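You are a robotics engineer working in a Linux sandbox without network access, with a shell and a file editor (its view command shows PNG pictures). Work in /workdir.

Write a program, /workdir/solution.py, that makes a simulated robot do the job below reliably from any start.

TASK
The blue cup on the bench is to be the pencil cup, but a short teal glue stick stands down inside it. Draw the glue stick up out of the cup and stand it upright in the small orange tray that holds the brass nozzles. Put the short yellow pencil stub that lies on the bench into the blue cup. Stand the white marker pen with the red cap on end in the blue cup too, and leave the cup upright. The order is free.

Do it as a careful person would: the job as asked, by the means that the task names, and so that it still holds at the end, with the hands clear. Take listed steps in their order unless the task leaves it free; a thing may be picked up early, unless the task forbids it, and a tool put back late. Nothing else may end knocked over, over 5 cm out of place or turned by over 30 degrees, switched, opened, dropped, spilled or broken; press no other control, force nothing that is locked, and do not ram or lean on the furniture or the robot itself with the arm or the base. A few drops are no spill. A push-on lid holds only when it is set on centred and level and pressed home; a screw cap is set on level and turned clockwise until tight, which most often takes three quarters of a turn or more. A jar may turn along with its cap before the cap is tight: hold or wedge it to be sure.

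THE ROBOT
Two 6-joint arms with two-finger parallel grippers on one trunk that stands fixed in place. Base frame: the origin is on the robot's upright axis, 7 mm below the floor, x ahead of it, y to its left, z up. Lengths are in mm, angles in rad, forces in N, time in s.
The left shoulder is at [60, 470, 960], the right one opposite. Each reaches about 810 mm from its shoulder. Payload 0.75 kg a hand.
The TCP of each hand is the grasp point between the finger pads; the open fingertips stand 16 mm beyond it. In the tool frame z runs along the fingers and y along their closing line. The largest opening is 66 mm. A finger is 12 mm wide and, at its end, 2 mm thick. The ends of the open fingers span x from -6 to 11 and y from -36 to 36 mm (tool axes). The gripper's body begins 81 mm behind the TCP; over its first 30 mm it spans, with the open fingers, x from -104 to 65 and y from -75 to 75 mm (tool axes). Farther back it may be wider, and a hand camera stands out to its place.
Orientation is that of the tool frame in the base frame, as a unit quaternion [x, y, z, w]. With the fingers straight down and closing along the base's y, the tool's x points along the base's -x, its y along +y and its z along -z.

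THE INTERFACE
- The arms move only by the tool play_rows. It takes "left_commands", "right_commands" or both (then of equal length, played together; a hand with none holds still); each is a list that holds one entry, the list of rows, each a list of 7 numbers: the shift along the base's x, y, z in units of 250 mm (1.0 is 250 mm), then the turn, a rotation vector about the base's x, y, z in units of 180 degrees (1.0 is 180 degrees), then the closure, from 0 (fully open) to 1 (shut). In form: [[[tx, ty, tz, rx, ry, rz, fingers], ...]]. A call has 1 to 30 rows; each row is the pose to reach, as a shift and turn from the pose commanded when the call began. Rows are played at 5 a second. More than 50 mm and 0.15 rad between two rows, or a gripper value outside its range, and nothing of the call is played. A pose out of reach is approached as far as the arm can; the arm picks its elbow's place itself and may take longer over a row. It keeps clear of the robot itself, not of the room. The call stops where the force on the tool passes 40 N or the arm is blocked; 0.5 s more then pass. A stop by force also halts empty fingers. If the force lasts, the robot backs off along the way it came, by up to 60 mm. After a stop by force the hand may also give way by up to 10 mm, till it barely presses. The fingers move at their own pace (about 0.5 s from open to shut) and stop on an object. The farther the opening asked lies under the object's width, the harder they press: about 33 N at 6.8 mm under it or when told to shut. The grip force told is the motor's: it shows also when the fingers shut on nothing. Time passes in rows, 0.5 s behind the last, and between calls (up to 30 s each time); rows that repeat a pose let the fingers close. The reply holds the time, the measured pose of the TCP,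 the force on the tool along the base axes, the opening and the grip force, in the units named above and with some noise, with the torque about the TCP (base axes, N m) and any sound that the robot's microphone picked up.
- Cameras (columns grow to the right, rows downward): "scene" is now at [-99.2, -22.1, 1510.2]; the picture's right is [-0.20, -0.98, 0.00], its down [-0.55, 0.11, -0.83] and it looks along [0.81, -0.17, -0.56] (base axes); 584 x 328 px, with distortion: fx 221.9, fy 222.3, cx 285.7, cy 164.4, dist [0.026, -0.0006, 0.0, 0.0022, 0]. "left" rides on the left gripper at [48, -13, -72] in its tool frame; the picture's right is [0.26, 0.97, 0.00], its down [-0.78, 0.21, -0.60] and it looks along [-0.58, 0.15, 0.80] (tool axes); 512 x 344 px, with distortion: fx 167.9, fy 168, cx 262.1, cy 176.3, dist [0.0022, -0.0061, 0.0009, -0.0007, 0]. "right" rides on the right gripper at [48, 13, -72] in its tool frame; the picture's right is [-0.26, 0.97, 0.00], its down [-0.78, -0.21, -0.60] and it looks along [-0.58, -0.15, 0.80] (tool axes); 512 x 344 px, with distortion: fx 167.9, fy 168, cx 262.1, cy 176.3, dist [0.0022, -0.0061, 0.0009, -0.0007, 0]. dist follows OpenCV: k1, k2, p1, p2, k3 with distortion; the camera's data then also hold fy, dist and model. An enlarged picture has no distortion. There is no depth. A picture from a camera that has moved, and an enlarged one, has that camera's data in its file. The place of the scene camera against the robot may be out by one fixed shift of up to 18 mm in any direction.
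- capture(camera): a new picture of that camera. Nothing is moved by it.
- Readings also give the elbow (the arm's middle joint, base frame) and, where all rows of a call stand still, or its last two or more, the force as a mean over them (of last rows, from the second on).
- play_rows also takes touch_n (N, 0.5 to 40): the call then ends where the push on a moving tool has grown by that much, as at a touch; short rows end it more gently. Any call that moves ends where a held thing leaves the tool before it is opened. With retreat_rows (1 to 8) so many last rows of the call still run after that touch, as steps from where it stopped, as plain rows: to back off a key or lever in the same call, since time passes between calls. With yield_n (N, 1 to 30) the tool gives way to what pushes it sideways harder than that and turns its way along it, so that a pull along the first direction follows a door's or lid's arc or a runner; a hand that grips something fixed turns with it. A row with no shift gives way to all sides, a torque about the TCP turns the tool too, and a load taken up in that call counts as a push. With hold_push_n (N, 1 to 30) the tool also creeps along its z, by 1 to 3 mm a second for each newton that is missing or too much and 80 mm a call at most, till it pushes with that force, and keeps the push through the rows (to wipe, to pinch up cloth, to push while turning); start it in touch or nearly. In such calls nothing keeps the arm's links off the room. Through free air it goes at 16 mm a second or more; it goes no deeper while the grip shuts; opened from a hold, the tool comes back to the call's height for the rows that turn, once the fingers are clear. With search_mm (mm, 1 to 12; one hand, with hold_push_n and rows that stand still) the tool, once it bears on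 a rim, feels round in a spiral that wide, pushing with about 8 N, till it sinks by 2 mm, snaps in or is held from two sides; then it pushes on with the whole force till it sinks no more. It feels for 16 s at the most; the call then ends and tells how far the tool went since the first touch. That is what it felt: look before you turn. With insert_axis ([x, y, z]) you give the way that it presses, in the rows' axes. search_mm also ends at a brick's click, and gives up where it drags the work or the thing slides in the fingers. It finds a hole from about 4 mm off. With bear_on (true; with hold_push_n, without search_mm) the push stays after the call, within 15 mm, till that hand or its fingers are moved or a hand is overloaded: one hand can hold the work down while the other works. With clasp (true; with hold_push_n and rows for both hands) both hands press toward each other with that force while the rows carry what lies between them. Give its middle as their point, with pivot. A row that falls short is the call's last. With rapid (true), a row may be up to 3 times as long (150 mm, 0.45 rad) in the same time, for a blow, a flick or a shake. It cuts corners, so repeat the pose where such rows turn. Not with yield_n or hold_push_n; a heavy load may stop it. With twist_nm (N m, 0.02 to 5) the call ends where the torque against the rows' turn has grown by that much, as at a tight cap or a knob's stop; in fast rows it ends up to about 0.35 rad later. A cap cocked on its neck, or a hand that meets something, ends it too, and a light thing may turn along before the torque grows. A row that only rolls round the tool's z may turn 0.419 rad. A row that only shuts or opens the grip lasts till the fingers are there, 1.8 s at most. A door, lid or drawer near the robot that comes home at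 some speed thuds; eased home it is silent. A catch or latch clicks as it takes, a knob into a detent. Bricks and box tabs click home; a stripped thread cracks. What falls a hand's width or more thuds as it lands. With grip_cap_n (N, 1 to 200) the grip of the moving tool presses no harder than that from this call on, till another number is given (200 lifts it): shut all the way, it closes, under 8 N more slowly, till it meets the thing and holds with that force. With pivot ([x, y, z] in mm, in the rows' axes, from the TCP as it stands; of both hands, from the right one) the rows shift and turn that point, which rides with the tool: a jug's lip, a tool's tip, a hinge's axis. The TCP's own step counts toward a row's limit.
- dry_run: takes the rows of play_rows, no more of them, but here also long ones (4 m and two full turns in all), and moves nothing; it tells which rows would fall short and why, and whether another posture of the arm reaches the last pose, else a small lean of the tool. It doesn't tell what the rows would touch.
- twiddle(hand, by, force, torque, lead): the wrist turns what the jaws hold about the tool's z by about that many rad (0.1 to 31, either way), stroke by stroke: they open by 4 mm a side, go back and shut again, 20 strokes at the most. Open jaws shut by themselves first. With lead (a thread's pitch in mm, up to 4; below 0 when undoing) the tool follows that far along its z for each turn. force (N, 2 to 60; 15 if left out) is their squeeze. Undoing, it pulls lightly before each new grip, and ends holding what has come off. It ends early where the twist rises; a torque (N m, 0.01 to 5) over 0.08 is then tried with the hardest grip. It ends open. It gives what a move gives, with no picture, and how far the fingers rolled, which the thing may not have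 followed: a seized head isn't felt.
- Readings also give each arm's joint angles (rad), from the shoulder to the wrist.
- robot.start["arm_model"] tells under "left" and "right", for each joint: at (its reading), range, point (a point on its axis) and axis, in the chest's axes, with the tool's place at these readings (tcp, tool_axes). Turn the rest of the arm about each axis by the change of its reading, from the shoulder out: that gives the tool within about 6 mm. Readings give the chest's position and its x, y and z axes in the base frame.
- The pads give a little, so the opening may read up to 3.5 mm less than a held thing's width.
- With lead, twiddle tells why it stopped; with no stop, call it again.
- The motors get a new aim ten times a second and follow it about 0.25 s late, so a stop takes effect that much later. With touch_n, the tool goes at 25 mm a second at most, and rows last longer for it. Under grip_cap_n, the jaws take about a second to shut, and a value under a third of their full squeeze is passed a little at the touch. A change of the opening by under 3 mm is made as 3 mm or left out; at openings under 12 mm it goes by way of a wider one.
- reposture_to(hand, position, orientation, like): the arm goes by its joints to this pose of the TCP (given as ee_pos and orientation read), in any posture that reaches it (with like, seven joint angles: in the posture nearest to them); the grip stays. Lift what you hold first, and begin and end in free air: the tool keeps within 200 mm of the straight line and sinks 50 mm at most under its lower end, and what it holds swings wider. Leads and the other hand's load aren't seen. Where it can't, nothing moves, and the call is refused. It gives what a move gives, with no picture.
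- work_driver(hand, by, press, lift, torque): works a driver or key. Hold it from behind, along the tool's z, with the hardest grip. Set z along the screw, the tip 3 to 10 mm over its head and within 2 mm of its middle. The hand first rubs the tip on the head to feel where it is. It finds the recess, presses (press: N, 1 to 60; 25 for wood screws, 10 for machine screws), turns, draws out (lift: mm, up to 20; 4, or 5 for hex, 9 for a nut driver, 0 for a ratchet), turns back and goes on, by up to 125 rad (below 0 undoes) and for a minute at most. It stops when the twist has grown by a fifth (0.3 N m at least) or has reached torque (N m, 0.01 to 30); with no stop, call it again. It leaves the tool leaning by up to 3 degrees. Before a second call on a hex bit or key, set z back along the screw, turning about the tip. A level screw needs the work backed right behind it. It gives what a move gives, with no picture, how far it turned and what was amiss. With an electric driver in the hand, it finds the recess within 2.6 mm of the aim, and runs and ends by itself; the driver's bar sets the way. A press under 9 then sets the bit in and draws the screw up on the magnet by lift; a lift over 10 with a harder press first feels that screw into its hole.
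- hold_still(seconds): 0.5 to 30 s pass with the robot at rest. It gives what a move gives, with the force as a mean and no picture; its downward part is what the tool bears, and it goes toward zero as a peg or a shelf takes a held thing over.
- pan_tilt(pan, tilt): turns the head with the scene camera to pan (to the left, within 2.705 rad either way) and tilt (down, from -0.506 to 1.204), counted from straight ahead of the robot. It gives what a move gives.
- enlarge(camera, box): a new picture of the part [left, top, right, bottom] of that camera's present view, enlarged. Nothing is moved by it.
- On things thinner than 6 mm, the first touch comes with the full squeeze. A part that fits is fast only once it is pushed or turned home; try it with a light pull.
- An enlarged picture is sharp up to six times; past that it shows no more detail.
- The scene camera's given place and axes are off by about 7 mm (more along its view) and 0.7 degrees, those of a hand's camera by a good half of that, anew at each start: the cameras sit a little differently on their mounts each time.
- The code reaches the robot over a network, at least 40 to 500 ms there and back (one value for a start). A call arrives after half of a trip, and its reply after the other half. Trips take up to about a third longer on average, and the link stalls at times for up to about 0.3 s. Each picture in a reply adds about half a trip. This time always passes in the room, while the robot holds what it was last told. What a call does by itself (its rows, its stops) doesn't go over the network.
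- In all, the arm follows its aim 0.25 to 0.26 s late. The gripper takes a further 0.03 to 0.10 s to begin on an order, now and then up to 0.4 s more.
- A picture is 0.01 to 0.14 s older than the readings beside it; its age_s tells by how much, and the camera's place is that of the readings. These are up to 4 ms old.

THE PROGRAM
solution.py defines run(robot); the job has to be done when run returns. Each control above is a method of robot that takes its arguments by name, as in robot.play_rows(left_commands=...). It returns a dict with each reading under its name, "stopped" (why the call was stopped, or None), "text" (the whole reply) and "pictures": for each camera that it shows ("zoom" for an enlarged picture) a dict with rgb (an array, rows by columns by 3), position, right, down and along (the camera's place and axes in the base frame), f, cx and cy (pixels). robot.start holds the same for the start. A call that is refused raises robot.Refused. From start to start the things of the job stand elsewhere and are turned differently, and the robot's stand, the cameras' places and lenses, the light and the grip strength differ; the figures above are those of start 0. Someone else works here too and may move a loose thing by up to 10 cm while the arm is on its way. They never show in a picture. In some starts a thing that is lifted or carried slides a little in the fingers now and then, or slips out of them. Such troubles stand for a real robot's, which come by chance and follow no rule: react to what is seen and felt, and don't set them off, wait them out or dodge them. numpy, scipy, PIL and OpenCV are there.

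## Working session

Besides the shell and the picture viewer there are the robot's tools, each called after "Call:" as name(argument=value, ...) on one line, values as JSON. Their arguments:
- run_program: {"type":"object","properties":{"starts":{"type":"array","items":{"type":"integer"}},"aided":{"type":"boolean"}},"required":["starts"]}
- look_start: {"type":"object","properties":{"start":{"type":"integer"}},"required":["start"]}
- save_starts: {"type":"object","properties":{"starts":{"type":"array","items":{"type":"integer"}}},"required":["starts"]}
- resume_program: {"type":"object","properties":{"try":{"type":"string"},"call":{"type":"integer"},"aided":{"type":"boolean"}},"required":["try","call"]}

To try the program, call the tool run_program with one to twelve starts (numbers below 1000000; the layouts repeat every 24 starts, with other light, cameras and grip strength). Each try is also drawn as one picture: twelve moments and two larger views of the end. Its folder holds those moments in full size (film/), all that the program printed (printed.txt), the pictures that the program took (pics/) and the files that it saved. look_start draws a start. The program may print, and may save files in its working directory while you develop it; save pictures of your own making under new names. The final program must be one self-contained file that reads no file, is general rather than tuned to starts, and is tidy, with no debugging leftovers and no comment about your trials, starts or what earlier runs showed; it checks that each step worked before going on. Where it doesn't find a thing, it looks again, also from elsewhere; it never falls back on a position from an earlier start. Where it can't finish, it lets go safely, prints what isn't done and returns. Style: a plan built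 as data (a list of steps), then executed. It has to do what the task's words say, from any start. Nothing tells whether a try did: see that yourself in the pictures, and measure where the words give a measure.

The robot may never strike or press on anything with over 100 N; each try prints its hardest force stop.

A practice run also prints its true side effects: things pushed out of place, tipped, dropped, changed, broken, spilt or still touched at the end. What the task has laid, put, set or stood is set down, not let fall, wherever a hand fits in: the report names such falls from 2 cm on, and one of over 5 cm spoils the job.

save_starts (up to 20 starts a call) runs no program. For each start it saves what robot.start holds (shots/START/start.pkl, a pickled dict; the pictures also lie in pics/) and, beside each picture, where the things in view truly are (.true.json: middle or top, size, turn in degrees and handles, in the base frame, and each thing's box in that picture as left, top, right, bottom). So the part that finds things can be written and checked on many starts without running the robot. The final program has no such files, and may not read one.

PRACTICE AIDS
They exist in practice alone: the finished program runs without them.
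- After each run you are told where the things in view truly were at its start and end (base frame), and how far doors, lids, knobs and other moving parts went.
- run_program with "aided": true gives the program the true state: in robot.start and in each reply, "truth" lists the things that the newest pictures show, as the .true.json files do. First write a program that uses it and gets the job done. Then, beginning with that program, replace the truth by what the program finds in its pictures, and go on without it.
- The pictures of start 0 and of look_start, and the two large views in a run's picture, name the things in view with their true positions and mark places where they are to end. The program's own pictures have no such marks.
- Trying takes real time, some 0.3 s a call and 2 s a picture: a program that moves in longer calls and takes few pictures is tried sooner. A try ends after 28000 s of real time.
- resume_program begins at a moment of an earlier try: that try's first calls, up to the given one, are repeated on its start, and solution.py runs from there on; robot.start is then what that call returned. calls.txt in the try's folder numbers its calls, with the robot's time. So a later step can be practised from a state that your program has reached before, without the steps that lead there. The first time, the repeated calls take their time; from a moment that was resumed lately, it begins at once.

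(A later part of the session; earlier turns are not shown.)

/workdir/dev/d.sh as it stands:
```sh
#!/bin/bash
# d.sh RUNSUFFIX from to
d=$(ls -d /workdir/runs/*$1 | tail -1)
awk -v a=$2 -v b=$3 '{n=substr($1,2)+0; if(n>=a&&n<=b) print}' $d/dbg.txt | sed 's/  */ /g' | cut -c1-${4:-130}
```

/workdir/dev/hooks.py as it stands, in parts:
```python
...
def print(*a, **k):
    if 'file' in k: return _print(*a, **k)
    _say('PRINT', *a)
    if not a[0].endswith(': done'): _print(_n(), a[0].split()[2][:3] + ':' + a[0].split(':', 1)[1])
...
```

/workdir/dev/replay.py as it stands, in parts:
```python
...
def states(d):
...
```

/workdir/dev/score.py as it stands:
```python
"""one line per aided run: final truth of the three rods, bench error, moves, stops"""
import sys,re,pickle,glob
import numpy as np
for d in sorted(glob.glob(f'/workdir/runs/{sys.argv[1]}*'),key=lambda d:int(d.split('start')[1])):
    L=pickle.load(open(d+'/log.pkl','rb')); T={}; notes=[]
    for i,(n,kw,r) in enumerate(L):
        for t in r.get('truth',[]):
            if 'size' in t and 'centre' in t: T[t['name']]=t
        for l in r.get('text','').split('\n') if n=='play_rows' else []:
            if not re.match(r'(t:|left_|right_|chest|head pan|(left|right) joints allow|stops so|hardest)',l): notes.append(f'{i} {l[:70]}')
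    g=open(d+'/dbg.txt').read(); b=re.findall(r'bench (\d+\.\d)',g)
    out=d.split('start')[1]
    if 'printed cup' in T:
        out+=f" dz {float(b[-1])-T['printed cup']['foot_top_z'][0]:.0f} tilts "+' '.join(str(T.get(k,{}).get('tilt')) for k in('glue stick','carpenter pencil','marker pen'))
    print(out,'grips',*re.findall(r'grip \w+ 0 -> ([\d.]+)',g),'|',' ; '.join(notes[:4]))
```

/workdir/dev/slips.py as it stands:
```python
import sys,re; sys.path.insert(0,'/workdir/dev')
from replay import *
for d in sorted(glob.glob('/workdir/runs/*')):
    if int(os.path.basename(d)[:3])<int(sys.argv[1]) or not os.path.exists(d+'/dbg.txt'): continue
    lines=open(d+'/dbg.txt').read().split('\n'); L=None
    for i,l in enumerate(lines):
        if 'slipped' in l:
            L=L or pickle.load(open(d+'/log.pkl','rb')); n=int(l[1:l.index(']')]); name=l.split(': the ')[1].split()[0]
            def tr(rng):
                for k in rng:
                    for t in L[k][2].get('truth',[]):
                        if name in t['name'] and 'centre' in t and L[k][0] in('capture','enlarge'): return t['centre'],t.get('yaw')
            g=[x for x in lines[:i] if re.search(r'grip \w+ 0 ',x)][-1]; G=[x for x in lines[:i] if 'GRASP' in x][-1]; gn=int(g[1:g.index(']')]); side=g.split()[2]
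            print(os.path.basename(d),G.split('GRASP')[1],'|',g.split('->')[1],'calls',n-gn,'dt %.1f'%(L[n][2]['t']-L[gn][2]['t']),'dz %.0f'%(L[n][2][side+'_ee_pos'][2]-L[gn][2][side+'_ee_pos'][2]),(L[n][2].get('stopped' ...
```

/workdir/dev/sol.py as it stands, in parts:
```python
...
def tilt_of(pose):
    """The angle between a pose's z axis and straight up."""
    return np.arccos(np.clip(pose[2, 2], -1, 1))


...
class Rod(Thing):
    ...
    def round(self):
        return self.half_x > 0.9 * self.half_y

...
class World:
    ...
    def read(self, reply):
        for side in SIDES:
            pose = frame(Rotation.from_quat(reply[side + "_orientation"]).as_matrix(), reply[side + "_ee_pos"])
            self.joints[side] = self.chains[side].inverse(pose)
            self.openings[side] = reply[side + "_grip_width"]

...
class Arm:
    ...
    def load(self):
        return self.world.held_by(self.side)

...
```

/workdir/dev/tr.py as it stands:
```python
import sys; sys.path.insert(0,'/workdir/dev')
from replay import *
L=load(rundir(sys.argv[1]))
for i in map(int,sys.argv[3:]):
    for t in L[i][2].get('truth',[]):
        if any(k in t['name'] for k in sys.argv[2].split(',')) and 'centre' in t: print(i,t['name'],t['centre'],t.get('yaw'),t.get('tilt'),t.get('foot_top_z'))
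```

Call:
run_program(starts=[114,115,116,117,118,119,120,121,122,123,124,125], aided=true)

```text
start 114: the program ran to its end; ended at 251 s after 160 calls; force stops 0; side effects: none; picture: runs/024_start114/film.png
truly, at the start (base frame, mm): glue stick middle [536.0, 2.0, 922.0], turned -139.0 degrees; screw tray top [554.0, 244.0, 868.0], turned -104.0 degrees; carpenter pencil middle [336.0, 56.0, 868.0], turned -116.0 degrees; printed cup middle [536.0, 2.0, 903.0], turned -139.0 degrees; marker pen middle [476.0, -113.0, 874.0], turned 172.0 degrees; screw tray middle [554.0, 244.0, 877.0], turned -104.0 degrees
truly, at the end (base frame, mm): glue stick middle [571.0, 239.0, 917.0], turned -141.0 degrees; screw tray top [554.0, 244.0, 868.0], turned -104.0 degrees; carpenter pencil middle [552.0, -13.0, 905.0], turned 48.0 degrees; printed cup middle [536.0, 3.0, 903.0], turned -139.0 degrees; marker pen middle [528.0, 12.0, 942.0], turned 103.0 degrees; screw tray middle [554.0, 244.0, 877.0], turned -104.0 degrees
truly, parts that move: press ram slides from 0 (shut) to 62 (open) mm: -0 at the start, -0 to -0 on the way, -0 at the end; press lever turns from 0 (shut) to 110 (open) degrees: -0 at the start, -0 to -0 on the way, -0 at the end

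start 115: the program ran to its end; ended at 223 s after 156 calls; force stops 0; side effects: none; picture: runs/024_start115/film.png
truly, at the start (base frame, mm): glue stick middle [526.0, -22.0, 916.0], turned -139.0 degrees; screw tray top [558.0, 219.0, 862.0], turned 63.0 degrees; carpenter pencil middle [433.0, 130.0, 862.0], turned 127.0 degrees; printed cup middle [526.0, -22.0, 896.0], turned -139.0 degrees; marker pen middle [536.0, -159.0, 868.0], turned 38.0 degrees; screw tray middle [558.0, 219.0, 871.0], turned 63.0 degrees; ball bearing middle [631.0, 55.0, 862.0], turned -139.0 degrees
truly, at the end (base frame, mm): glue stick middle [530.0, 202.0, 911.0], turned 175.0 degrees; carpenter pencil middle [543.0, -10.0, 898.0], turned -52.0 degrees; printed cup middle [527.0, -21.0, 896.0], turned -139.0 degrees; marker pen middle [519.0, -27.0, 935.0], turned -23.0 degrees
truly, parts that move: press ram slides from 0 (shut) to 62 (open) mm: -0 at the start, -0 to -0 on the way, -0 at the end; press lever turns from 0 (shut) to 110 (open) degrees: -0 at the start, -0 to -0 on the way, -0 at the end

start 116: the program ran to its end; ended at 220 s after 155 calls; force stops 1, the hardest at 46 N; side effects: none; picture: runs/024_start116/film.png
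truly, at the start (base frame, mm): glue stick middle [374.0, -382.0, 923.0], turned 178.0 degrees; screw tray top [475.0, -262.0, 869.0], turned 164.0 degrees; carpenter pencil middle [321.0, -207.0, 869.0], turned 21.0 degrees; printed cup middle [374.0, -382.0, 903.0], turned 178.0 degrees; marker pen middle [310.0, -494.0, 875.0], turned 144.0 degrees; ball bearing middle [504.0, -396.0, 869.0], turned 178.0 degrees; ball bearing middle [503.0, -436.0, 869.0], turned 178.0 degrees; screw tray middle [475.0, -262.0, 878.0], turned 164.0 degrees; hex driver middle [498.0, -536.0, 872.0], turned 178.0 degrees; printed wheel middle [573.0, -408.0, 872.0], turned 178.0 degrees; sanding block middle [655.0, -361.0, 881.0], turned 178.0 degrees
truly, at the end (base frame, mm): glue stick middle [497.0, -285.0, 918.0], turned -173.0 degrees; screw tray top [475.0, -262.0, 869.0], turned 164.0 degrees; carpenter pencil middle [389.0, -364.0, 905.0], turned -49.0 degrees; printed cup middle [376.0, -379.0, 903.0], turned -177.0 degrees; marker pen middle [365.0, -384.0, 942.0], turned 147.0 degrees; ball bearing middle [503.0, -436.0, 869.0], turned 178.0 degrees; ball bearing middle [504.0, -396.0, 869.0], turned 178.0 degrees; hex driver middle [498.0, -536.0, 872.0], turned 178.0 degrees; screw tray middle [475.0, -262.0, 878.0], turned 164.0 degrees; brass nozzle middle [465.0, -251.0, 874.0], turned 154.0 degrees; brass nozzle middle [489.0, -258.0, 874.0], turned 154.0 degrees; printed wheel middle [573.0, -408.0, 872.0], turned 178.0 degrees
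truly, parts that move: press ram slides from 0 (shut) to 62 (open) mm: -0 at the start, -0 to -0 on the way, -0 at the end; press lever turns from 0 (shut) to 110 (open) degrees: -0 at the start, -0 to -0 on the way, -0 at the end

start 117: the program ran to its end; ended at 281 s after 180 calls; force stops 0; side effects: none; picture: runs/024_start117/film.png
truly, at the start (base frame, mm): glue stick middle [506.0, -25.0, 918.0], turned -132.0 degrees; screw tray top [540.0, 243.0, 864.0], turned -160.0 degrees; carpenter pencil middle [443.0, 26.0, 864.0], turned -60.0 degrees; printed cup middle [506.0, -25.0, 898.0], turned -132.0 degrees; marker pen middle [617.0, -131.0, 870.0], turned 36.0 degrees; screw tray middle [540.0, 243.0, 873.0], turned -160.0 degrees; ball bearing middle [601.0, 64.0, 864.0], turned -132.0 degrees
truly, at the end (base frame, mm): glue stick middle [571.0, 237.0, 913.0], turned -90.0 degrees; screw tray top [541.0, 243.0, 864.0], turned -160.0 degrees; carpenter pencil middle [520.0, -10.0, 901.0], turned 133.0 degrees; printed cup middle [507.0, -25.0, 898.0], turned -133.0 degrees; marker pen middle [503.0, -35.0, 937.0], turned 57.0 degrees; brass nozzle middle [526.0, 246.0, 869.0], turned -170.0 degrees; screw tray middle [541.0, 243.0, 873.0], turned -160.0 degrees; press ram middle [686.0, 351.0, 1023.0], slid to -0.0 (shut 0.0, open 62.0)
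truly, parts that move: press ram slides from 0 (shut) to 62 (open) mm: -0 at the start, -0 to -0 on the way, -0 at the end; press lever turns from 0 (shut) to 110 (open) degrees: -0 at the start, -0 to -0 on the way, -0 at the end
83 pen: the pencil stub is not where it was

start 118: the program ran to its end; ended at 233 s after 157 calls; force stops 0; side effects: none; picture: runs/024_start118/film.png
truly, at the start (base frame, mm): glue stick middle [533.0, -13.0, 911.0], turned -136.0 degrees; screw tray top [570.0, 253.0, 857.0], turned -61.0 degrees; carpenter pencil middle [439.0, 42.0, 857.0], turned -1.0 degrees; printed cup middle [533.0, -13.0, 891.0], turned -136.0 degrees; marker pen middle [527.0, -161.0, 863.0], turned -48.0 degrees; screw tray middle [570.0, 253.0, 866.0], turned -61.0 degrees; ball bearing middle [633.0, 71.0, 857.0], turned -136.0 degrees
truly, at the end (base frame, mm): glue stick middle [573.0, 283.0, 906.0], turned -80.0 degrees; screw tray top [570.0, 253.0, 857.0], turned -61.0 degrees; carpenter pencil middle [549.0, -27.0, 893.0], turned -133.0 degrees; printed cup middle [534.0, -13.0, 891.0], turned -136.0 degrees; marker pen middle [526.0, -2.0, 930.0], turned -40.0 degrees; screw tray middle [570.0, 253.0, 866.0], turned -61.0 degrees; brass nozzle middle [570.0, 238.0, 862.0], turned -71.0 degrees
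truly, parts that move: press ram slides from 0 (shut) to 62 (open) mm: -0 at the start, -0 to -0 on the way, -0 at the end; press lever turns from 0 (shut) to 110 (open) degrees: -0 at the start, -0 to -0 on the way, -0 at the end

start 119: the program ran to its end; ended at 309 s after 182 calls; force stops 0; side effects: none; picture: runs/024_start119/film.png
truly, at the start (base frame, mm): glue stick middle [518.0, 40.0, 917.0], turned -129.0 degrees; screw tray top [494.0, 220.0, 862.0], turned -151.0 degrees; carpenter pencil middle [434.0, -11.0, 862.0], turned -37.0 degrees; printed cup middle [518.0, 40.0, 897.0], turned -129.0 degrees; marker pen middle [496.0, -96.0, 868.0], turned 169.0 degrees; screw tray middle [494.0, 220.0, 872.0], turned -151.0 degrees; ball bearing middle [607.0, 135.0, 863.0], turned -129.0 degrees
truly, at the end (base frame, mm): glue stick middle [479.0, 191.0, 912.0], turned -132.0 degrees; screw tray top [494.0, 220.0, 862.0], turned -151.0 degrees; carpenter pencil middle [541.0, 58.0, 899.0], turned 128.0 degrees; printed cup middle [523.0, 45.0, 897.0], turned -130.0 degrees; marker pen middle [523.0, 32.0, 936.0], turned 72.0 degrees; brass nozzle middle [480.0, 220.0, 867.0], turned -161.0 degrees; brass nozzle middle [502.0, 232.0, 867.0], turned -161.0 degrees; screw tray middle [494.0, 220.0, 872.0], turned -151.0 degrees; press ram middle [675.0, 427.0, 1022.0], slid to -0.0 (shut 0.0, open 62.0)
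truly, parts that move: press ram slides from 0 (shut) to 62 (open) mm: -0 at the start, -0 to -0 on the way, -0 at the end; press lever turns from 0 (shut) to 110 (open) degrees: -0 at the start, -0 to -0 on the way, -0 at the end
95 pen: the pencil stub is not where it was
103 pen: the pencil stub is not where it was

start 120: the program ran to its end; ended at 236 s after 160 calls; force stops 0; side effects: none; picture: runs/024_start120/film.png
truly, at the start (base frame, mm): glue stick middle [531.0, 18.0, 925.0], turned -133.0 degrees; screw tray top [539.0, 292.0, 870.0], turned 125.0 degrees; carpenter pencil middle [502.0, 121.0, 871.0], turned -121.0 degrees; printed cup middle [531.0, 18.0, 905.0], turned -133.0 degrees; marker pen middle [629.0, -151.0, 876.0], turned 36.0 degrees; screw tray middle [539.0, 292.0, 880.0], turned 125.0 degrees
truly, at the end (base frame, mm): glue stick middle [542.0, 259.0, 920.0], turned -129.0 degrees; screw tray top [539.0, 292.0, 870.0], turned 125.0 degrees; carpenter pencil middle [552.0, 5.0, 907.0], turned 51.0 degrees; printed cup middle [536.0, 16.0, 905.0], turned -132.0 degrees; marker pen middle [543.0, 34.0, 944.0], turned 44.0 degrees; screw tray middle [539.0, 292.0, 880.0], turned 125.0 degrees
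truly, parts that move: press ram slides from 0 (shut) to 62 (open) mm: -0 at the start, -0 to -0 on the way, -0 at the end; press lever turns from 0 (shut) to 110 (open) degrees: -0 at the start, -0 to -0 on the way, -0 at the end

start 121: the program ran to its end; ended at 259 s after 162 calls; force stops 0; side effects: none; picture: runs/024_start121/film.png
truly, at the start (base frame, mm): glue stick middle [525.0, -45.0, 915.0], turned -131.0 degrees; screw tray top [496.0, 184.0, 861.0], turned -123.0 degrees; carpenter pencil middle [398.0, 53.0, 861.0], turned -53.0 degrees; printed cup middle [525.0, -45.0, 896.0], turned -131.0 degrees; marker pen middle [646.0, -197.0, 867.0], turned 117.0 degrees; screw tray middle [496.0, 184.0, 870.0], turned -123.0 degrees; ball bearing middle [618.0, 47.0, 861.0], turned -131.0 degrees
truly, at the end (base frame, mm): glue stick middle [497.0, 153.0, 910.0], turned -36.0 degrees; screw tray top [496.0, 184.0, 861.0], turned -123.0 degrees; carpenter pencil middle [540.0, -31.0, 898.0], turned 136.0 degrees; printed cup middle [526.0, -45.0, 896.0], turned -131.0 degrees; marker pen middle [515.0, -52.0, 935.0], turned -42.0 degrees; brass nozzle middle [496.0, 199.0, 866.0], turned -133.0 degrees; brass nozzle middle [483.0, 178.0, 866.0], turned -133.0 degrees; screw tray middle [496.0, 184.0, 870.0], turned -123.0 degrees; press ram middle [695.0, 337.0, 1021.0], slid to -0.0 (shut 0.0, open 62.0)
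truly, parts that move: press ram slides from 0 (shut) to 62 (open) mm: -0 at the start, -0 to -0 on the way, -0 at the end; press lever turns from 0 (shut) to 110 (open) degrees: -0 at the start, -0 to -0 on the way, -0 at the end

start 122: the program ran to its end; ended at 346 s after 232 calls; force stops 0; side effects: none; picture: runs/024_start122/film.png
truly, at the start (base frame, mm): glue stick middle [536.0, 27.0, 909.0], turned -132.0 degrees; screw tray top [479.0, 129.0, 855.0], turned -22.0 degrees; carpenter pencil middle [409.0, 172.0, 855.0], turned 140.0 degrees; printed cup middle [536.0, 27.0, 889.0], turned -132.0 degrees; marker pen middle [542.0, -167.0, 861.0], turned 175.0 degrees; screw tray middle [479.0, 129.0, 864.0], turned -22.0 degrees; ball bearing middle [631.0, 116.0, 855.0], turned -132.0 degrees
truly, at the end (base frame, mm): glue stick middle [460.0, 153.0, 904.0], turned -104.0 degrees; screw tray top [479.0, 129.0, 855.0], turned -22.0 degrees; carpenter pencil middle [551.0, 13.0, 892.0], turned -135.0 degrees; printed cup middle [537.0, 27.0, 889.0], turned -132.0 degrees; marker pen middle [531.0, 36.0, 928.0], turned -173.0 degrees
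truly, parts that move: press ram slides from 0 (shut) to 62 (open) mm: -0 at the start, -0 to -0 on the way, -0 at the end; press lever turns from 0 (shut) to 110 (open) degrees: -0 at the start, -0 to -0 on the way, -0 at the end
81 pen: the pencil stub is not where it was
151 mar: the marker pen slipped out of the fingers
178 mar: the marker pen slipped out of the fingers

start 123: the program ran to its end; ended at 214 s after 160 calls; force stops 0; side effects: none; picture: runs/024_start123/film.png
truly, at the start (base frame, mm): glue stick middle [505.0, -32.0, 913.0], turned -137.0 degrees; screw tray top [480.0, 138.0, 858.0], turned 98.0 degrees; carpenter pencil middle [321.0, 11.0, 859.0], turned 19.0 degrees; printed cup middle [505.0, -32.0, 893.0], turned -137.0 degrees; marker pen middle [612.0, -243.0, 864.0], turned -166.0 degrees; screw tray middle [480.0, 138.0, 868.0], turned 98.0 degrees; ball bearing middle [606.0, 50.0, 859.0], turned -137.0 degrees; ball bearing middle [634.0, 21.0, 859.0], turned -137.0 degrees
truly, at the end (base frame, mm): glue stick middle [467.0, 108.0, 908.0], turned 140.0 degrees; screw tray top [480.0, 138.0, 858.0], turned 98.0 degrees; carpenter pencil middle [520.0, -19.0, 895.0], turned 130.0 degrees; printed cup middle [506.0, -32.0, 893.0], turned -137.0 degrees; marker pen middle [514.0, -46.0, 921.0], turned -54.0 degrees
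truly, parts that move: press ram slides from 0 (shut) to 62 (open) mm: -0 at the start, -0 to -0 on the way, -0 at the end; press lever turns from 0 (shut) to 110 (open) degrees: -0 at the start, -0 to -0 on the way, -0 at the end

start 124: the program ran to its end; ended at 230 s after 177 calls; force stops 0; side effects: none; picture: runs/024_start124/film.png
truly, at the start (base frame, mm): glue stick middle [522.0, 30.0, 910.0], turned -134.0 degrees; screw tray top [522.0, 253.0, 856.0], turned -62.0 degrees; carpenter pencil middle [420.0, 27.0, 856.0], turned -56.0 degrees; printed cup middle [522.0, 30.0, 890.0], turned -134.0 degrees; marker pen middle [624.0, -216.0, 862.0], turned 166.0 degrees; screw tray middle [522.0, 253.0, 865.0], turned -62.0 degrees; ball bearing middle [620.0, 116.0, 856.0], turned -134.0 degrees
truly, at the end (base frame, mm): glue stick middle [526.0, 283.0, 905.0], turned -144.0 degrees; screw tray top [522.0, 253.0, 856.0], turned -62.0 degrees; carpenter pencil middle [541.0, 50.0, 893.0], turned 134.0 degrees; printed cup middle [525.0, 32.0, 890.0], turned -133.0 degrees; marker pen middle [518.0, 25.0, 929.0], turned 71.0 degrees; screw tray middle [522.0, 253.0, 865.0], turned -62.0 degrees; brass nozzle middle [521.0, 239.0, 861.0], turned -72.0 degrees
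truly, parts that move: press ram slides from 0 (shut) to 62 (open) mm: -0 at the start, -0 to -0 on the way, -0 at the end; press lever turns from 0 (shut) to 110 (open) degrees: -0 at the start, -0 to -0 on the way, -0 at the end
80 pen: the pencil stub is not where it was

start 125: the program ran to its end; ended at 224 s after 163 calls; force stops 0; side effects: none; picture: runs/024_start125/film.png
truly, at the start (base frame, mm): glue stick middle [551.0, 20.0, 919.0], turned -95.0 degrees; screw tray top [408.0, 248.0, 864.0], turned -78.0 degrees; carpenter pencil middle [385.0, 143.0, 865.0], turned -10.0 degrees; printed cup middle [551.0, 20.0, 899.0], turned -95.0 degrees; marker pen middle [638.0, -82.0, 870.0], turned -33.0 degrees; brass nozzle middle [403.0, 234.0, 869.0], turned -88.0 degrees; brass nozzle middle [398.0, 259.0, 869.0], turned -88.0 degrees; screw tray middle [408.0, 248.0, 874.0], turned -78.0 degrees; press ram middle [468.0, 429.0, 1024.0], slid to -0.0 (shut 0.0, open 62.0); ball bearing middle [573.0, 148.0, 865.0], turned -95.0 degrees; sanding block middle [547.0, 301.0, 876.0], turned -95.0 degrees; press lever middle [509.0, 468.0, 1121.0], turned to -0.0 degrees (shut 0.0, open 110.0); printed wheel middle [589.0, 217.0, 867.0], turned -95.0 degrees; cleaning cloth middle [296.0, 295.0, 727.0], its own corners [[300.0, 408.0, 648.0], [281.0, 181.0, 656.0], [294.0, 188.0, 656.0], [306.0, 414.0, 663.0]], 9% lying open; ball bearing middle [613.0, 145.0, 865.0], turned -95.0 degrees
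truly, at the end (base frame, mm): glue stick middle [421.0, 278.0, 914.0], turned -49.0 degrees; screw tray top [408.0, 248.0, 864.0], turned -78.0 degrees; carpenter pencil middle [566.0, 6.0, 901.0], turned 48.0 degrees; printed cup middle [551.0, 19.0, 899.0], turned -95.0 degrees; marker pen middle [541.0, 30.0, 938.0], turned 13.0 degrees; press ram middle [468.0, 429.0, 1024.0], slid to -0.0 (shut 0.0, open 62.0); press lever middle [509.0, 468.0, 1121.0], turned to -0.0 degrees (shut 0.0, open 110.0); screw tray middle [408.0, 248.0, 874.0], turned -78.0 degrees; sanding block middle [547.0, 301.0, 876.0], turned -95.0 degrees; cleaning cloth middle [296.0, 295.0, 727.0], its own corners [[300.0, 408.0, 648.0], [281.0, 181.0, 656.0], [294.0, 188.0, 656.0], [306.0, 414.0, 663.0]], 9% lying open; steel cup middle [638.0, 414.0, 891.0], turned -95.0 degrees
truly, parts that move: press ram slides from 0 (shut) to 62 (open) mm: -0 at the start, -0 to -0 on the way, -0 at the end; press lever turns from 0 (shut) to 110 (open) degrees: -0 at the start, -0 to -0 on the way, -0 at the end
```

```bash
cd /workdir && python3 dev/score.py 024; dev/d.sh 024_start123 120 165; python3 dev/tr.py 024_start123 marker,cup,pencil 150 153 155 157 159 160; cat dev/ov.py | head -20
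```

```text
114 dz 3 tilts 0 77 90 grips 23.0 11.9 18.7 | 
115 dz 2 tilts 0 71 90 grips 23.2 11.8 15.6 | 
116 dz 4 tilts 0 69 89 grips 23.1 11.9 19.0 | 124 stopped in row 5 (right hand): the force on the tool passed its limit 
117 dz -0 tilts 0 70 91 grips 23.3 11.8 15.5 | 
118 dz 1 tilts 0 72 90 grips 23.5 11.8 18.3 | 
119 dz 5 tilts 0 75 90 grips 23.2 12.0 18.9 | 
120 dz 1 tilts 0 69 90 grips 23.3 11.8 15.2 | 
121 dz -1 tilts 0 70 90 grips 23.1 11.9 15.6 | 
122 dz 1 tilts 0 71 89 grips 23.6 12.0 19.2 17.2 18.0 | 151 stopped in row 6 (right hand): the held thing left the tool; the comma ; 178 stopped in row 11 (right hand): the held thing left the tool; the comm
123 dz -1 tilts 0 70 56 grips 23.6 12.0 18.6 | 
124 dz 4 tilts 0 78 90 grips 23.4 11.9 19.1 | 
125 dz 0 tilts 0 71 90 grips 23.2 11.8 15.6 | 
[120] travel right [ 551.4 -262.1 921.4] [0.46, 0.36, 1.63, -0.24, 0.67, -2.69]
[121] obs scene strain 0 cup 0.52/1.00 mar 0.43/0.92 bench 853.7
[122] obs right strain 0 mar 0.92/0.96 bench 853.8
[123] line right [ 566.4 -258.3 890.4] miss [-1.1 1.5 -0.1]
[124] obs scene strain 0 cup 0.52/1.00 mar 0.20/1.00 bench 853.8
[125] obs right strain 0 mar 0.83/0.92 bench 853.8
[126] line right [ 573.2 -259.4 882.5] miss [0.7 0. 0.6]
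[127] grip right 30.0 -> 30.0
[128] line right [ 576.4 -259.7 874.1] miss [-0.5 -0.5 -0.3]
[129] line right [ 580.8 -258.2 870.2] miss [0.7 0.8 4.2]
[130] line right [ 582.5 -257.4 870.9] miss [1.7 0.7 1.7]
[131] grip right 0 -> 18.6
[132] line right [ 582.6 -258.4 891.2] miss [ 0. -1. -4.8]
[134] travel right [ 415.9 -46.5 1062.4] [1.06, 0.45, 1.09, -0.56, 1.31, 1.4]
[135] obs scene strain 0 tra 0.92/1.00 cup 0.73/0.95 glu 0.85/0.82 mar 0.42/0.76 bench 853.7
[136] obs right strain 3 cup 0.42/1.00 mar 0.57/0.97 pen 0.63/0.68 bench 853.9
[137] travel right [ 483.3 -44.4 1045. ] [1.04, 0.59, 1.1, -1.01, 1.2, 1.56]
[138] obs scene strain 0 tra 0.92/0.96 cup 0.52/1.00 glu 0.85/0.84 bench 853.9
[139] obs right strain 1 mar 0.67/0.88 bench 853.9
[140] line right [ 482.7 -43.9 1038.8] miss [-0.3 -0.2 0.6]
[141] line right [484.2 -42.8 977.8] miss [1.2 0.9 1.7]
[142] obs scene strain 0 tra 0.92/1.00 glu 0.83/0.80 bench 853.9
[143] obs right strain 1 cup 0.43/0.92 mar 0.42/0.88 pen 0.33/0.95 bench 854.1
[144] line right [483.4 -43. 969.8] miss [-0. 0.8 0.7]
[145] line right [482.7 -44.2 963.3] miss [-0.6 -0.4 3.3]
[146] line right [483.3 -42.7 963.6] miss [-0.1 1.1 6.6]
[147] line right [483.5 -42.6 963.8] miss [0.2 0.1 1.1]
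[148] grip right 26.0 -> 25.6
[149] grip right 42.0 -> 41.6
[150] line right [460.5 -39.2 968.8] miss [-0.6 0.5 -5.6]
[151] line right [ 432.1 -36.4 1039.7] miss [-1.7 -0.9 -2.3]
[153] travel right [ 281.5 -461.9 1133.4] [0.1, -0.49, 1.8, 0.0, 1.75, 0.0]
[154] obs scene strain 1 tra 0.63/1.00 cup 0.93/0.93 glu 0.83/0.80 pen 0.55/0.94 mar 0.60/0.00 bench 854.2
[155] obs scene strain 0 tra 0.68/0.98 cup 0.93/0.95 glu 0.83/0.74 pen 0.55/0.94 mar 0.68/0.00 bench 854.2
[156] obs scene strain 0 tra 0.92/0.98 cup 1.00/0.93 glu 0.83/0.78 pen 0.55/0.88 bench 854.2
[156] adopt marker pen False strain 0 mar 0.70/0.17 [526. -52. 863.3] tilt 0
[156] adopt marker pen True strain 4 mar 0.70/0.95 [536. -33. 865.1] tilt 23
[157] obs scene strain 0 tra 0.92/1.00 cup 0.55/0.97 glu 0.83/0.76 pen 0.55/0.88 bench 854.3
[158] obs scene strain 0 tra 0.92/1.00 cup 0.87/0.98 glu 0.83/0.80 mar 0.47/0.93 pen 0.55/0.88 bench 854.3
[159] obs scene strain 0 tra 0.63/1.00 cup 0.93/0.98 glu 0.83/0.80 mar 0.70/0.93 pen 0.55/0.94 bench 854.3
[160] obs scene strain 0 tra 0.30/1.00 cup 0.93/0.98 glu 0.83/0.74 mar 0.70/0.93 pen 0.55/0.91 bench 854.3
[160] PRINT stand the glue stick in the tray: done
[160] PRINT put the pencil stub into the cup: done
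[160] PRINT stand the marker pen in the cup: done
150 carpenter pencil [520.0, -19.0, 895.0] 130.0 70 [864.0, 925.0]
150 printed cup [506.0, -32.0, 893.0] -137.0 0 [855.0, 930.0]
150 marker pen [514.0, -46.0, 921.0] -54.0 56 [861.0, 982.0]
153 carpenter pencil [520.0, -19.0, 895.0] 130.0 70 [864.0, 925.0]
153 printed cup [506.0, -32.0, 893.0] -137.0 0 [855.0, 930.0]
153 marker pen [514.0, -46.0, 921.0] -54.0 56 [861.0, 982.0]
155 carpenter pencil [520.0, -19.0, 895.0] 130.0 70 [864.0, 925.0]
155 printed cup [506.0, -32.0, 893.0] -137.0 0 [855.0, 930.0]
155 marker pen [514.0, -46.0, 921.0] -54.0 56 [861.0, 982.0]
157 carpenter pencil [520.0, -19.0, 895.0] 130.0 70 [864.0, 925.0]
157 printed cup [506.0, -32.0, 893.0] -137.0 0 [855.0, 930.0]
157 marker pen [514.0, -46.0, 921.0] -54.0 56 [861.0, 982.0]
159 carpenter pencil [520.0, -19.0, 895.0] 130.0 70 [864.0, 925.0]
159 printed cup [506.0, -32.0, 893.0] -137.0 0 [855.0, 930.0]
159 marker pen [514.0, -46.0, 921.0] -54.0 56 [861.0, 982.0]
160 carpenter pencil [520.0, -19.0, 895.0] 130.0 70 [864.0, 925.0]
160 printed cup [506.0, -32.0, 893.0] -137.0 0 [855.0, 930.0]
160 marker pen [514.0, -46.0, 921.0] -54.0 56 [861.0, 982.0]
import sys,glob,cv2; sys.path.insert(0,'/workdir/dev')
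from util import sheet
fs=[]
for a in sys.argv[1:]:
    if 'start' in a: d=sorted(glob.glob(f'/workdir/runs/*{a}'))[-1]
    else: fs+=[f for f in sorted(glob.glob(d+'/ov/*.jpg')) if int(a.split('-')[0])<=int(f.split('/')[-1].split('_')[0])<=int(a.split('-')[-1])]
n=len(fs); sheet([cv2.resize(cv2.imread(f)[...,::-1],(1100,670),interpolation=cv2.INTER_AREA) for f in fs],1 if n==1 else 2 if n<=4 else 3,scale=1 if n==1 else .65 if n<=4 else .5); print(n)
```

```bash
cd /workdir && python3 dev/tr.py 024_start123 marker 131 136 139 143 144 145 146 147 148 149 150; python3 dev/ov.py 024_start123 136 139 143 156; for r in 014 016 017 018; do python3 dev/score.py $r | cut -d'|' -f1 | awk '{printf "%s:%s ", $1,$7}'; done
```

```text
131 marker pen [612.0, -243.0, 864.0] -165.0 0 [855.0, 873.0]
136 marker pen [410.0, -37.0, 1029.0] -25.0 72 [962.0, 1096.0]
139 marker pen [491.0, -40.0, 1013.0] 163.0 94 [945.0, 1081.0]
143 marker pen [492.0, -39.0, 946.0] 172.0 94 [878.0, 1014.0]
144 marker pen [492.0, -39.0, 938.0] 170.0 95 [870.0, 1006.0]
145 marker pen [491.0, -40.0, 932.0] 172.0 95 [864.0, 1000.0]
146 marker pen [492.0, -39.0, 932.0] 174.0 95 [864.0, 1000.0]
147 marker pen [492.0, -38.0, 932.0] 175.0 95 [864.0, 1000.0]
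148 marker pen [508.0, -52.0, 931.0] -54.0 80 [863.0, 1000.0]
149 marker pen [514.0, -46.0, 921.0] -54.0 56 [861.0, 982.0]
150 marker pen [514.0, -46.0, 921.0] -54.0 56 [861.0, 982.0]
4
5:91 10:91 13:90 14:90 15:90 16:90 17:90 18:90 19:90 20:89 21:90 22:89 23:126 49:90 50:89 51:123 20:90 23:89 51:89 52:90 53:0 54:90 55:91 56:90 53:179 57:90 58:90 59:90 60:90 61:90 62:89 63:90 64:90 65:90 
```

View /tmp/a.png

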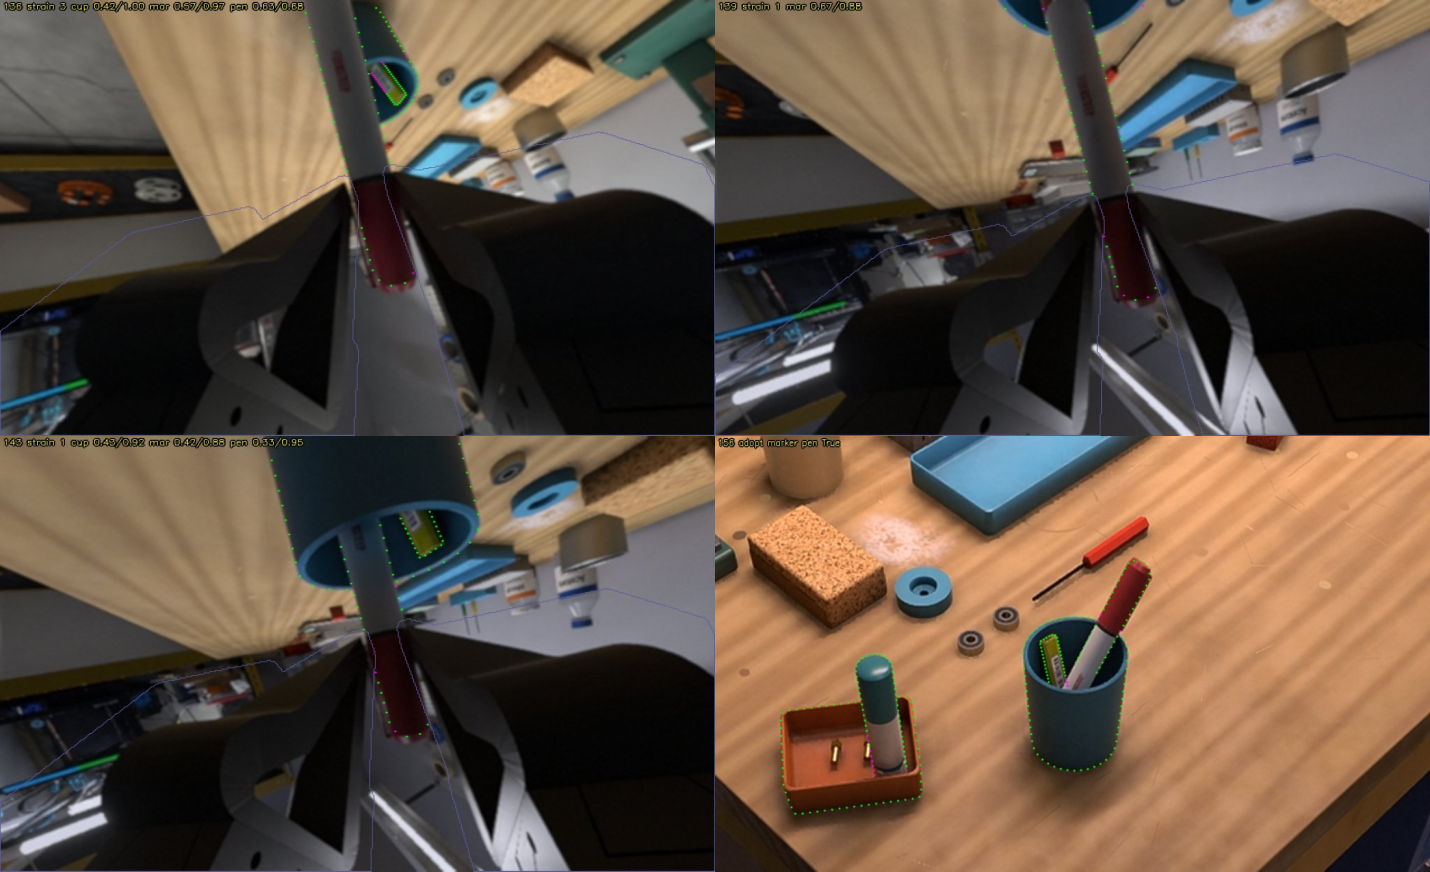

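```bash
cd /workdir && cat dev/gluecases.py | head -30; cat > dev/rel.py <<'E'
import sys; sys.path.insert(0,'/workdir/dev')
from gluecases import *
from sol import *
import re
for d in sorted(sum([glob.glob(f'/workdir/runs/{a}_*') for a in sys.argv[1:]],[])):
    g=open(d+'/dbg.txt').read()
    m=re.findall(r'\[(\d+)\] grip (\w+) 26\.0',g)
    if not m or not os.path.exists(d+'/states.pkl'): continue
    k,side=int(m[-1][0]),m[-1][1]
    L=pickle.load(open(d+'/log.pkl','rb')); S=pickle.load(open(d+'/states.pkl','rb'))
    def tr(i):
        for j in range(i,0,-1):
            for t in L[j][2].get('truth',[]):
                if t['name']=='marker pen': return t.get('tilt')
    s=S[min(i for i in S if i>k)]
    b=s['berths'].get('marker pen')
    ft=re.findall(r'\[(\d+)\] obs \w+ .*?mar ([\d.]+)/',g); ft=[f for i,f in ft if k-16<int(i)<k]
    print(d.split('/')[-1][:3],d.split('start')[1],side[0],re.findall(r'GRASP marker pen \w+ (\S+) \S+ slant (\S+)',g)[-1],'bel',round(np.degrees(tilt_of(b['rest']))) if b else None,'true',tr(k-4),tr(k-1),tr(k),tr(k+1),tr(len(L)-1))
E
python3 dev/rel.py 016 018 023 024
```

```text
"""cache: for each run, (world, scene view, hand view) at the first arrival over the glue stick"""
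import sys; sys.path.insert(0,'/workdir/dev')
from replay import *
import re
def cases(pats=('014_*','016_*')):
    for d in sorted(sum((glob.glob('/workdir/runs/'+p) for p in pats),[])):
        f=d+'/gluecase.pkl'
        if not os.path.exists(f):
            L=load(d); S=states(d); n=int(re.search(r'\[(\d+)\] obs (left|right)',open(d+'/dbg.txt').read()).group(1))
            m=int(re.search(r'\[(\d+)\] adopt glue stick True',open(d+'/dbg.txt').read()).group(1))
            ks=(m,max(k for k in S if k<n),n); pickle.dump(({k:L[k] for k in (0,*ks)},{k:S[k] for k in ks},ks),open(f,'wb'))
        yield d.split('/')[-1],*pickle.load(open(f,'rb'))
016 19 r ('5.2', '-30') bel 180 true 90 91 91 90 90
016 20 r ('0.9', '35') bel 1 true 89 89 89 89 89
016 21 r ('6.5', '-35') bel 179 true 91 92 90 90 90
016 22 r ('3.9', '30') bel 1 true 91 92 88 90 89
016 49 r ('15.5', '20') bel 0 true 89 90 90 90 90
016 50 r ('0.7', '35') bel 1 true 89 89 90 89 89
016 51 r ('1.9', '30') bel 1 true 94 95 87 122 123
018 57 r ('5.1', '30') bel 0 true 89 89 90 90 90
018 58 r ('4.3', '-35') bel 180 true 91 91 90 90 90
018 59 r ('4.8', '-30') bel 179 true 90 90 90 90 90
018 60 r ('1.1', '35') bel 1 true 91 92 92 89 90
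018 61 r ('9.4', '-35') bel 180 true 90 90 90 90 90
018 62 r ('8.0', '25') bel 1 true 90 90 89 91 89
018 63 r ('3.7', '-35') bel 180 true 90 90 90 90 90
018 64 r ('3.7', '-35') bel 179 true 92 92 91 89 90
018 65 r ('0.6', '35') bel 1 true 90 90 90 90 90
023 102 r ('5.9', '-30') bel 179 true 88 89 91 90 90
023 103 l ('4.1', '-35') bel 179 true 90 91 90 90 90
023 104 r ('5.0', '-30') bel 179 true 88 89 90 90 90
023 105 r ('5.4', '30') bel 0 true 88 89 90 89 89
023 106 r ('5.1', '-30') bel 179 true 90 91 91 91 90
023 107 r ('4.9', '-30') bel 179 true 89 89 91 90 90
023 108 r ('1.1', '35') bel 1 true 91 92 90 90 90
023 109 r ('9.9', '-35') bel 179 true 89 91 91 90 90
023 110 r ('8.8', '20') bel 0 true 88 88 90 89 91
023 111 r ('3.3', '25') bel 2 true 91 91 90 90 90
023 112 r ('3.7', '-35') bel 179 true 89 90 90 90 90
023 113 r ('12.2', '20') bel 1 true 89 89 90 90 90
024 114 r ('0.7', '35') bel 1 true 90 89 89 90 90
024 115 r ('5.4', '-30') bel 180 true 92 92 91 90 90
024 116 r ('0.9', '35') bel 1 true 91 90 89 89 89
024 117 r ('6.6', '-35') bel 179 true 92 93 93 91 91
024 118 r ('3.2', '30') bel 1 true 90 91 89 91 90
024 119 r ('0.8', '35') bel 1 true 91 91 89 92 90
024 120 r ('4.8', '-35') bel 179 true 91 91 91 91 90
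024 121 r ('16.6', '-15') bel 179 true 89 88 90 92 90
024 122 r ('0.7', '35') bel 1 true 88 88 88 91 89
024 123 r ('1.9', '30') bel 1 true 95 95 80 56 56
024 124 r ('0.7', '35') bel 1 true 89 89 90 90 90
024 125 r ('26.0', '-15') bel 180 true 89 89 91 91 90
```

```bash
cd /workdir && python3 dev/slips.py 024; python3 dev/slips.py 023; cat dev/grips.py; python3 dev/grips.py 024 marker; dev/d.sh 024_start122 140 182; python3 dev/tr.py 024_start122 marker 149 150 151 152 176 177 178 179
```

```text
024_start122  marker pen right 0.8 40.0 slant 35 |  19.2 calls 2 dt 4.1 dz 60 stopped in row 6 ( ([542.0, -167.0, 861.0], 175.0) ([541.0, -83.0, 860.0], 176.0)
024_start122  marker pen right 0.8 40.0 slant 35 |  17.2 calls 2 dt 5.2 dz 88 stopped in row 11  ([541.0, -83.0, 860.0], 176.0) ([511.0, -48.0, 860.0], 171.0)
023_start105  marker pen right 4.9 40.0 slant 30 |  19.0 calls 1 dt 2.2 dz 22 stopped in row 6 ( ([595.0, -101.0, 870.0], -163.0) ([594.0, -100.0, 870.0], -161.0)
024_start122  marker pen right 0.8 40.0 slant 35 |  19.2 calls 2 dt 4.1 dz 60 stopped in row 6 ( ([542.0, -167.0, 861.0], 175.0) ([541.0, -83.0, 860.0], 176.0)
024_start122  marker pen right 0.8 40.0 slant 35 |  17.2 calls 2 dt 5.2 dz 88 stopped in row 11  ([541.0, -83.0, 860.0], 176.0) ([511.0, -48.0, 860.0], 171.0)
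import sys,re; sys.path.insert(0,'/workdir/dev')
from replay import *
import sol
np.set_printoptions(precision=1,suppress=True,linewidth=150)
for d in sorted(glob.glob('/workdir/runs/*')):
    if int(os.path.basename(d)[:3])<int(sys.argv[1]) or not os.path.exists(d+'/states.pkl'): continue
    lines=open(d+'/dbg.txt').read().split('\n'); L=load(d); S=states(d); G=''
    for i,l in enumerate(lines):
        if 'GRASP' in l: G=l
        if re.search(r'grip \w+ 0 ',l) and sys.argv[2] in G:
            n=int(l[1:l.index(']')]); side=l.split()[2]
            m=max(k for k in S if k<n); w,v=world_at(L,S,m); w.observe(v)
            rod=[t for t in w.berths if sys.argv[2] in t.name][0]
            out=[]
            for k in (n-1,n):
                w.read(L[k][2]); t=w.tool(side); loc=sol.inv(t)@w.pose(rod)
                piv=(sol.TIP-loc[:3,3])@loc[:3,2]; mid=loc[:3,3]+piv*loc[:3,2]; dv=sol.TIP-mid
                out.append(f'depth {np.sign(dv[2])*np.hypot(dv[0],dv[2]):4.1f} y {mid[1]:4.1f}')
            nxt=[x for x in lines[i+1:i+5] if 'slipped' in x]
            ops=[L[k][2][side+'_grip_width'] for k in range(n,min(n+12,len(L))) if side+'_grip_width' in L[k][2]][:4]
            print(os.path.basename(d)[1:].replace('start',''),G.split()[-1],f'roll {t[2,1]:5.2f} at {piv:3.0f}',*out,ops,'SLIP'*bool(nxt))
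24_114 35 roll  0.00 at  93 depth  5.0 y  1.6 depth  4.9 y  1.1 [18.7, 18.7, 18.7, 18.7] 
24_115 -30 roll -0.11 at  45 depth  3.9 y -0.9 depth  3.7 y -1.5 [15.6, 15.6, 15.6, 15.6] 
24_116 35 roll -0.02 at  89 depth  2.1 y  2.8 depth  2.3 y  2.8 [19.0, 19.0, 19.0, 19.0] 
24_117 -35 roll -0.21 at  44 depth  1.4 y -0.9 depth  1.4 y  0.5 [15.5, 15.5, 15.5, 15.5] 
24_118 30 roll  0.22 at  95 depth  1.0 y -0.6 depth  0.9 y -0.9 [18.3, 18.3, 18.3, 18.3] 
24_119 35 roll -0.01 at  93 depth  4.9 y  1.4 depth  4.9 y  1.5 [18.9, 18.9, 18.9, 18.9] 
24_120 -35 roll -0.11 at  45 depth  3.7 y  1.6 depth  3.8 y  1.9 [15.2, 15.2, 15.2, 15.2] 
24_121 -15 roll  0.43 at  40 depth  1.5 y -2.2 depth  2.1 y -2.3 [15.6, 15.6, 15.6, 15.6] 
24_122 35 roll -0.01 at  92 depth  4.8 y  3.3 depth  4.6 y  4.4 [19.2, 19.2, 0.0, 8.0] SLIP
24_122 35 roll  0.00 at  93 depth  4.5 y  0.7 depth  4.6 y  0.8 [17.2, 17.2, 0.0, 8.0] SLIP
24_122 35 roll -0.01 at  93 depth  5.4 y  3.8 depth  5.4 y  3.8 [18.0, 18.0, 18.0, 18.0] 
24_123 30 roll  0.11 at  90 depth  3.3 y  0.7 depth  3.2 y  0.6 [18.6, 18.6, 18.6, 18.6] 
24_124 35 roll -0.01 at  90 depth  4.3 y  2.6 depth  4.1 y  2.4 [19.1, 19.1, 19.1, 18.7] 
24_125 -15 roll -0.53 at  41 depth  1.9 y  3.4 depth  2.3 y  3.3 [15.6, 15.6, 15.6, 15.6] 
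[140] obs right strain 1 cup 0.23/1.00 mar 0.98/0.98 bench 853.2
[141] line right [ 489.4 -163.9 886.3] miss [ 0. -0.9 -1. ]
[142] obs scene strain 0 cup 0.68/1.00 pen 0.57/0.79 bench 853.2
[143] obs right strain 0 cup 0.15/1.00 mar 0.95/1.00 bench 853.0
[144] line right [ 494.8 -165.2 878.9] miss [ 0.2 -1.4 0. ]
[145] grip right 30.0 -> 30.0
[146] line right [ 499.9 -164.7 871.6] miss [-0.5 -0.4 0.8]
[147] line right [ 502.7 -162.6 867.4] miss [-0.5 2. 3.8]
[148] line right [ 503.7 -161.5 867.9] miss [1. 1.1 1.5]
[149] grip right 0 -> 19.2
[150] line right [ 503.7 -160.8 889.8] miss [-0.5 -0.3 -3.3]
[151] STOP stopped in row 6 (right hand): the held thing left the tool; the commanded pose is now the
[151] PRINT stand the marker pen in the cup: the marker pen slipped out of the fingers
[152] grip right 8.0 -> 8.0
[153] line right [ 487.9 -135.9 1010.4] miss [-0.8 -1.3 -0.9]
[154] line right [ 468. -138.4 1095.3] miss [-1.5 -1.7 1.2]
[156] travel right [ 274.8 -448.6 1134.4] [0.1, -0.49, 1.8, 0.0, 1.75, 0.0]
[157] obs scene strain 0 tra 0.88/1.00 cup 1.00/0.95 glu 0.82/0.96 pen 0.57/0.76 bench 853.0
[159] adopt marker pen True strain 0 mar 1.00/0.93 [607.3 -89.7 862. ] tilt 90
[159] GRASP marker pen right 0.8 40.0 slant 35
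[160] grip right 40.0 -> 40.0
[162] travel right [457.4 -73.6 972.1] [0.96, 0.53, 1.23, -0.61, 1.11, -1.9]
[163] obs scene strain 0 tra 0.47/1.00 cup 0.82/0.90 pen 0.32/0.68 bench 853.0
[164] obs right strain 1 tra 0.35/0.71 cup 1.00/0.97 mar 1.00/1.00 pen 0.40/0.71 glu 0.10/0.00 bench 852.7
[165] travel right [469. -76.3 914. ] [0.95, 0.59, 1.31, -0.67, 0.98, -1.81]
[166] obs scene strain 0 tra 0.48/1.00 cup 0.68/0.90 pen 0.50/0.70 bench 852.7
[167] obs right strain 0 cup 0.62/1.00 mar 1.00/0.98 pen 0.20/0.92 bench 852.8
[168] line right [488.3 -78.1 887.2] miss [-0.6 0.8 0.2]
[169] obs scene strain 0 tra 0.48/1.00 cup 0.72/0.88 pen 0.58/0.77 bench 852.9
[170] obs right strain 0 cup 0.32/1.00 mar 0.92/1.00 bench 852.7
[171] line right [494.5 -77.9 878.7] miss [0.2 1.6 0.1]
[172] grip right 30.0 -> 30.0
[173] line right [499.6 -79.8 871.4] miss [-0.3 0.1 0.9]
[174] line right [502.6 -79.2 867.9] miss [-0.2 0.9 4.5]
[175] line right [503.1 -79.5 868. ] miss [ 0.5 -0.3 1.1]
[176] grip right 0 -> 17.2
[177] line right [502.3 -80.8 889.2] miss [-0.9 -1.3 -3.7]
[178] STOP stopped in row 11 (right hand): the held thing left the tool; the commanded pose is now th
[178] PRINT stand the marker pen in the cup: the marker pen slipped out of the fingers
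[179] grip right 8.0 -> 8.0
[180] line right [ 476.8 -56.3 1047.6] miss [-2. 4.2 7.6]
[182] travel right [ 274.7 -447.1 1134.8] [0.1, -0.49, 1.8, 0.0, 1.75, 0.0]
149 marker pen [543.0, -164.0, 861.0] 175.0 0 [852.0, 870.0]
150 marker pen [542.0, -164.0, 883.0] 175.0 0 [874.0, 892.0]
151 marker pen [541.0, -87.0, 860.0] 176.0 38 [847.0, 874.0]
152 marker pen [541.0, -83.0, 860.0] 176.0 54 [846.0, 873.0]
176 marker pen [541.0, -82.0, 860.0] 175.0 54 [846.0, 874.0]
177 marker pen [541.0, -83.0, 881.0] 175.0 54 [866.0, 895.0]
178 marker pen [511.0, -48.0, 860.0] 171.0 162 [847.0, 873.0]
179 marker pen [511.0, -48.0, 860.0] 171.0 162 [847.0, 873.0]
```

```bash
cd /workdir && python3 dev/slips.py 1 | grep -v "^02[012]" | cut -c1-110; python3 dev/grips.py 10 marker > /tmp/g.txt; grep -v "^2[012]_" /tmp/g.txt | awk '{k=($6>70)?"cap":"body"; n[k]++; if($NF=="SLIP")s[k]++} END{for(k in n)print k,n[k],s[k]}'; grep -v "^2[012]_" /tmp/g.txt | grep SLIP
```

```text
009_start4  pencil stub left 3.1 35.0 slant -35 |  12.0 calls 6 dt 11.7 dz 189 stopped in row 3 ( ([420.0, 27.
013_start10  marker pen right 4.1 40.0 slant -35 |  15.6 calls 2 dt 4.8 dz 54 stopped in row 6 ( ([620.0, -132
016_start20  marker pen right 0.9 40.0 slant 35 |  19.1 calls 1 dt 2.3 dz 23 stopped in row 6 ( ([310.0, -494.
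017_start20  marker pen right 1.3 40.0 slant 35 |  18.8 calls 2 dt 6.4 dz 141 stopped in row 15  ([378.0, -560
017_start54  pencil stub left 10.8 35.0 slant 30 |  11.6 calls 1 dt 2.3 dz 24 stopped in row 6 ( ([433.0, 115.
018_start53  marker pen right 26.7 40.0 slant -15 |  14.8 calls 2 dt 3.8 dz 91 stopped in row 7 ( ([638.0, -82
018_start63  marker pen right 3.2 40.0 slant 25 |  19.2 calls 2 dt 5.1 dz 84 stopped in row 8 ( ([578.0, -291.
018_start65  marker pen right 0.6 40.0 slant 35 |  16.8 calls 1 dt 1.8 dz 19  ([463.0, -129.0, 873.0], -65.0) 
019_start53  marker pen right 22.1 40.0 slant 0 |  15.4 calls 1 dt 2.4 dz 24 stopped in row 6 ( ([638.0, -82.0
019_start66  pencil stub left 10.0 35.0 slant 35 |  11.9 calls 1 dt 2.5 dz 24 stopped in row 6 ( ([411.0, 38.0
019_start66  marker pen left 0.7 40.0 slant 35 |  19.0 calls 1 dt 2.4 dz 22 stopped in row 6 ( ([387.0, 45.0, 
023_start105  marker pen right 4.9 40.0 slant 30 |  19.0 calls 1 dt 2.2 dz 22 stopped in row 6 ( ([595.0, -101
024_start122  marker pen right 0.8 40.0 slant 35 |  19.2 calls 2 dt 4.1 dz 60 stopped in row 6 ( ([542.0, -167
024_start122  marker pen right 0.8 40.0 slant 35 |  17.2 calls 2 dt 5.2 dz 88 stopped in row 11  ([541.0, -83.Traceback (most recent call last):
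  File "/workdir/dev/grips.py", line 12, in <module>
    m=max(k for k in S if k<n); w,v=world_at(L,S,m); w.observe(v)
                                    ~~~~~~~~^^^^^^^
  File "/workdir/dev/replay.py", line 33, in world_at
    for k in ('joints','openings','joints_at_look','level','press'): setattr(w,k,s[k])
                                                                                 ~^^^
KeyError: 'press'
```

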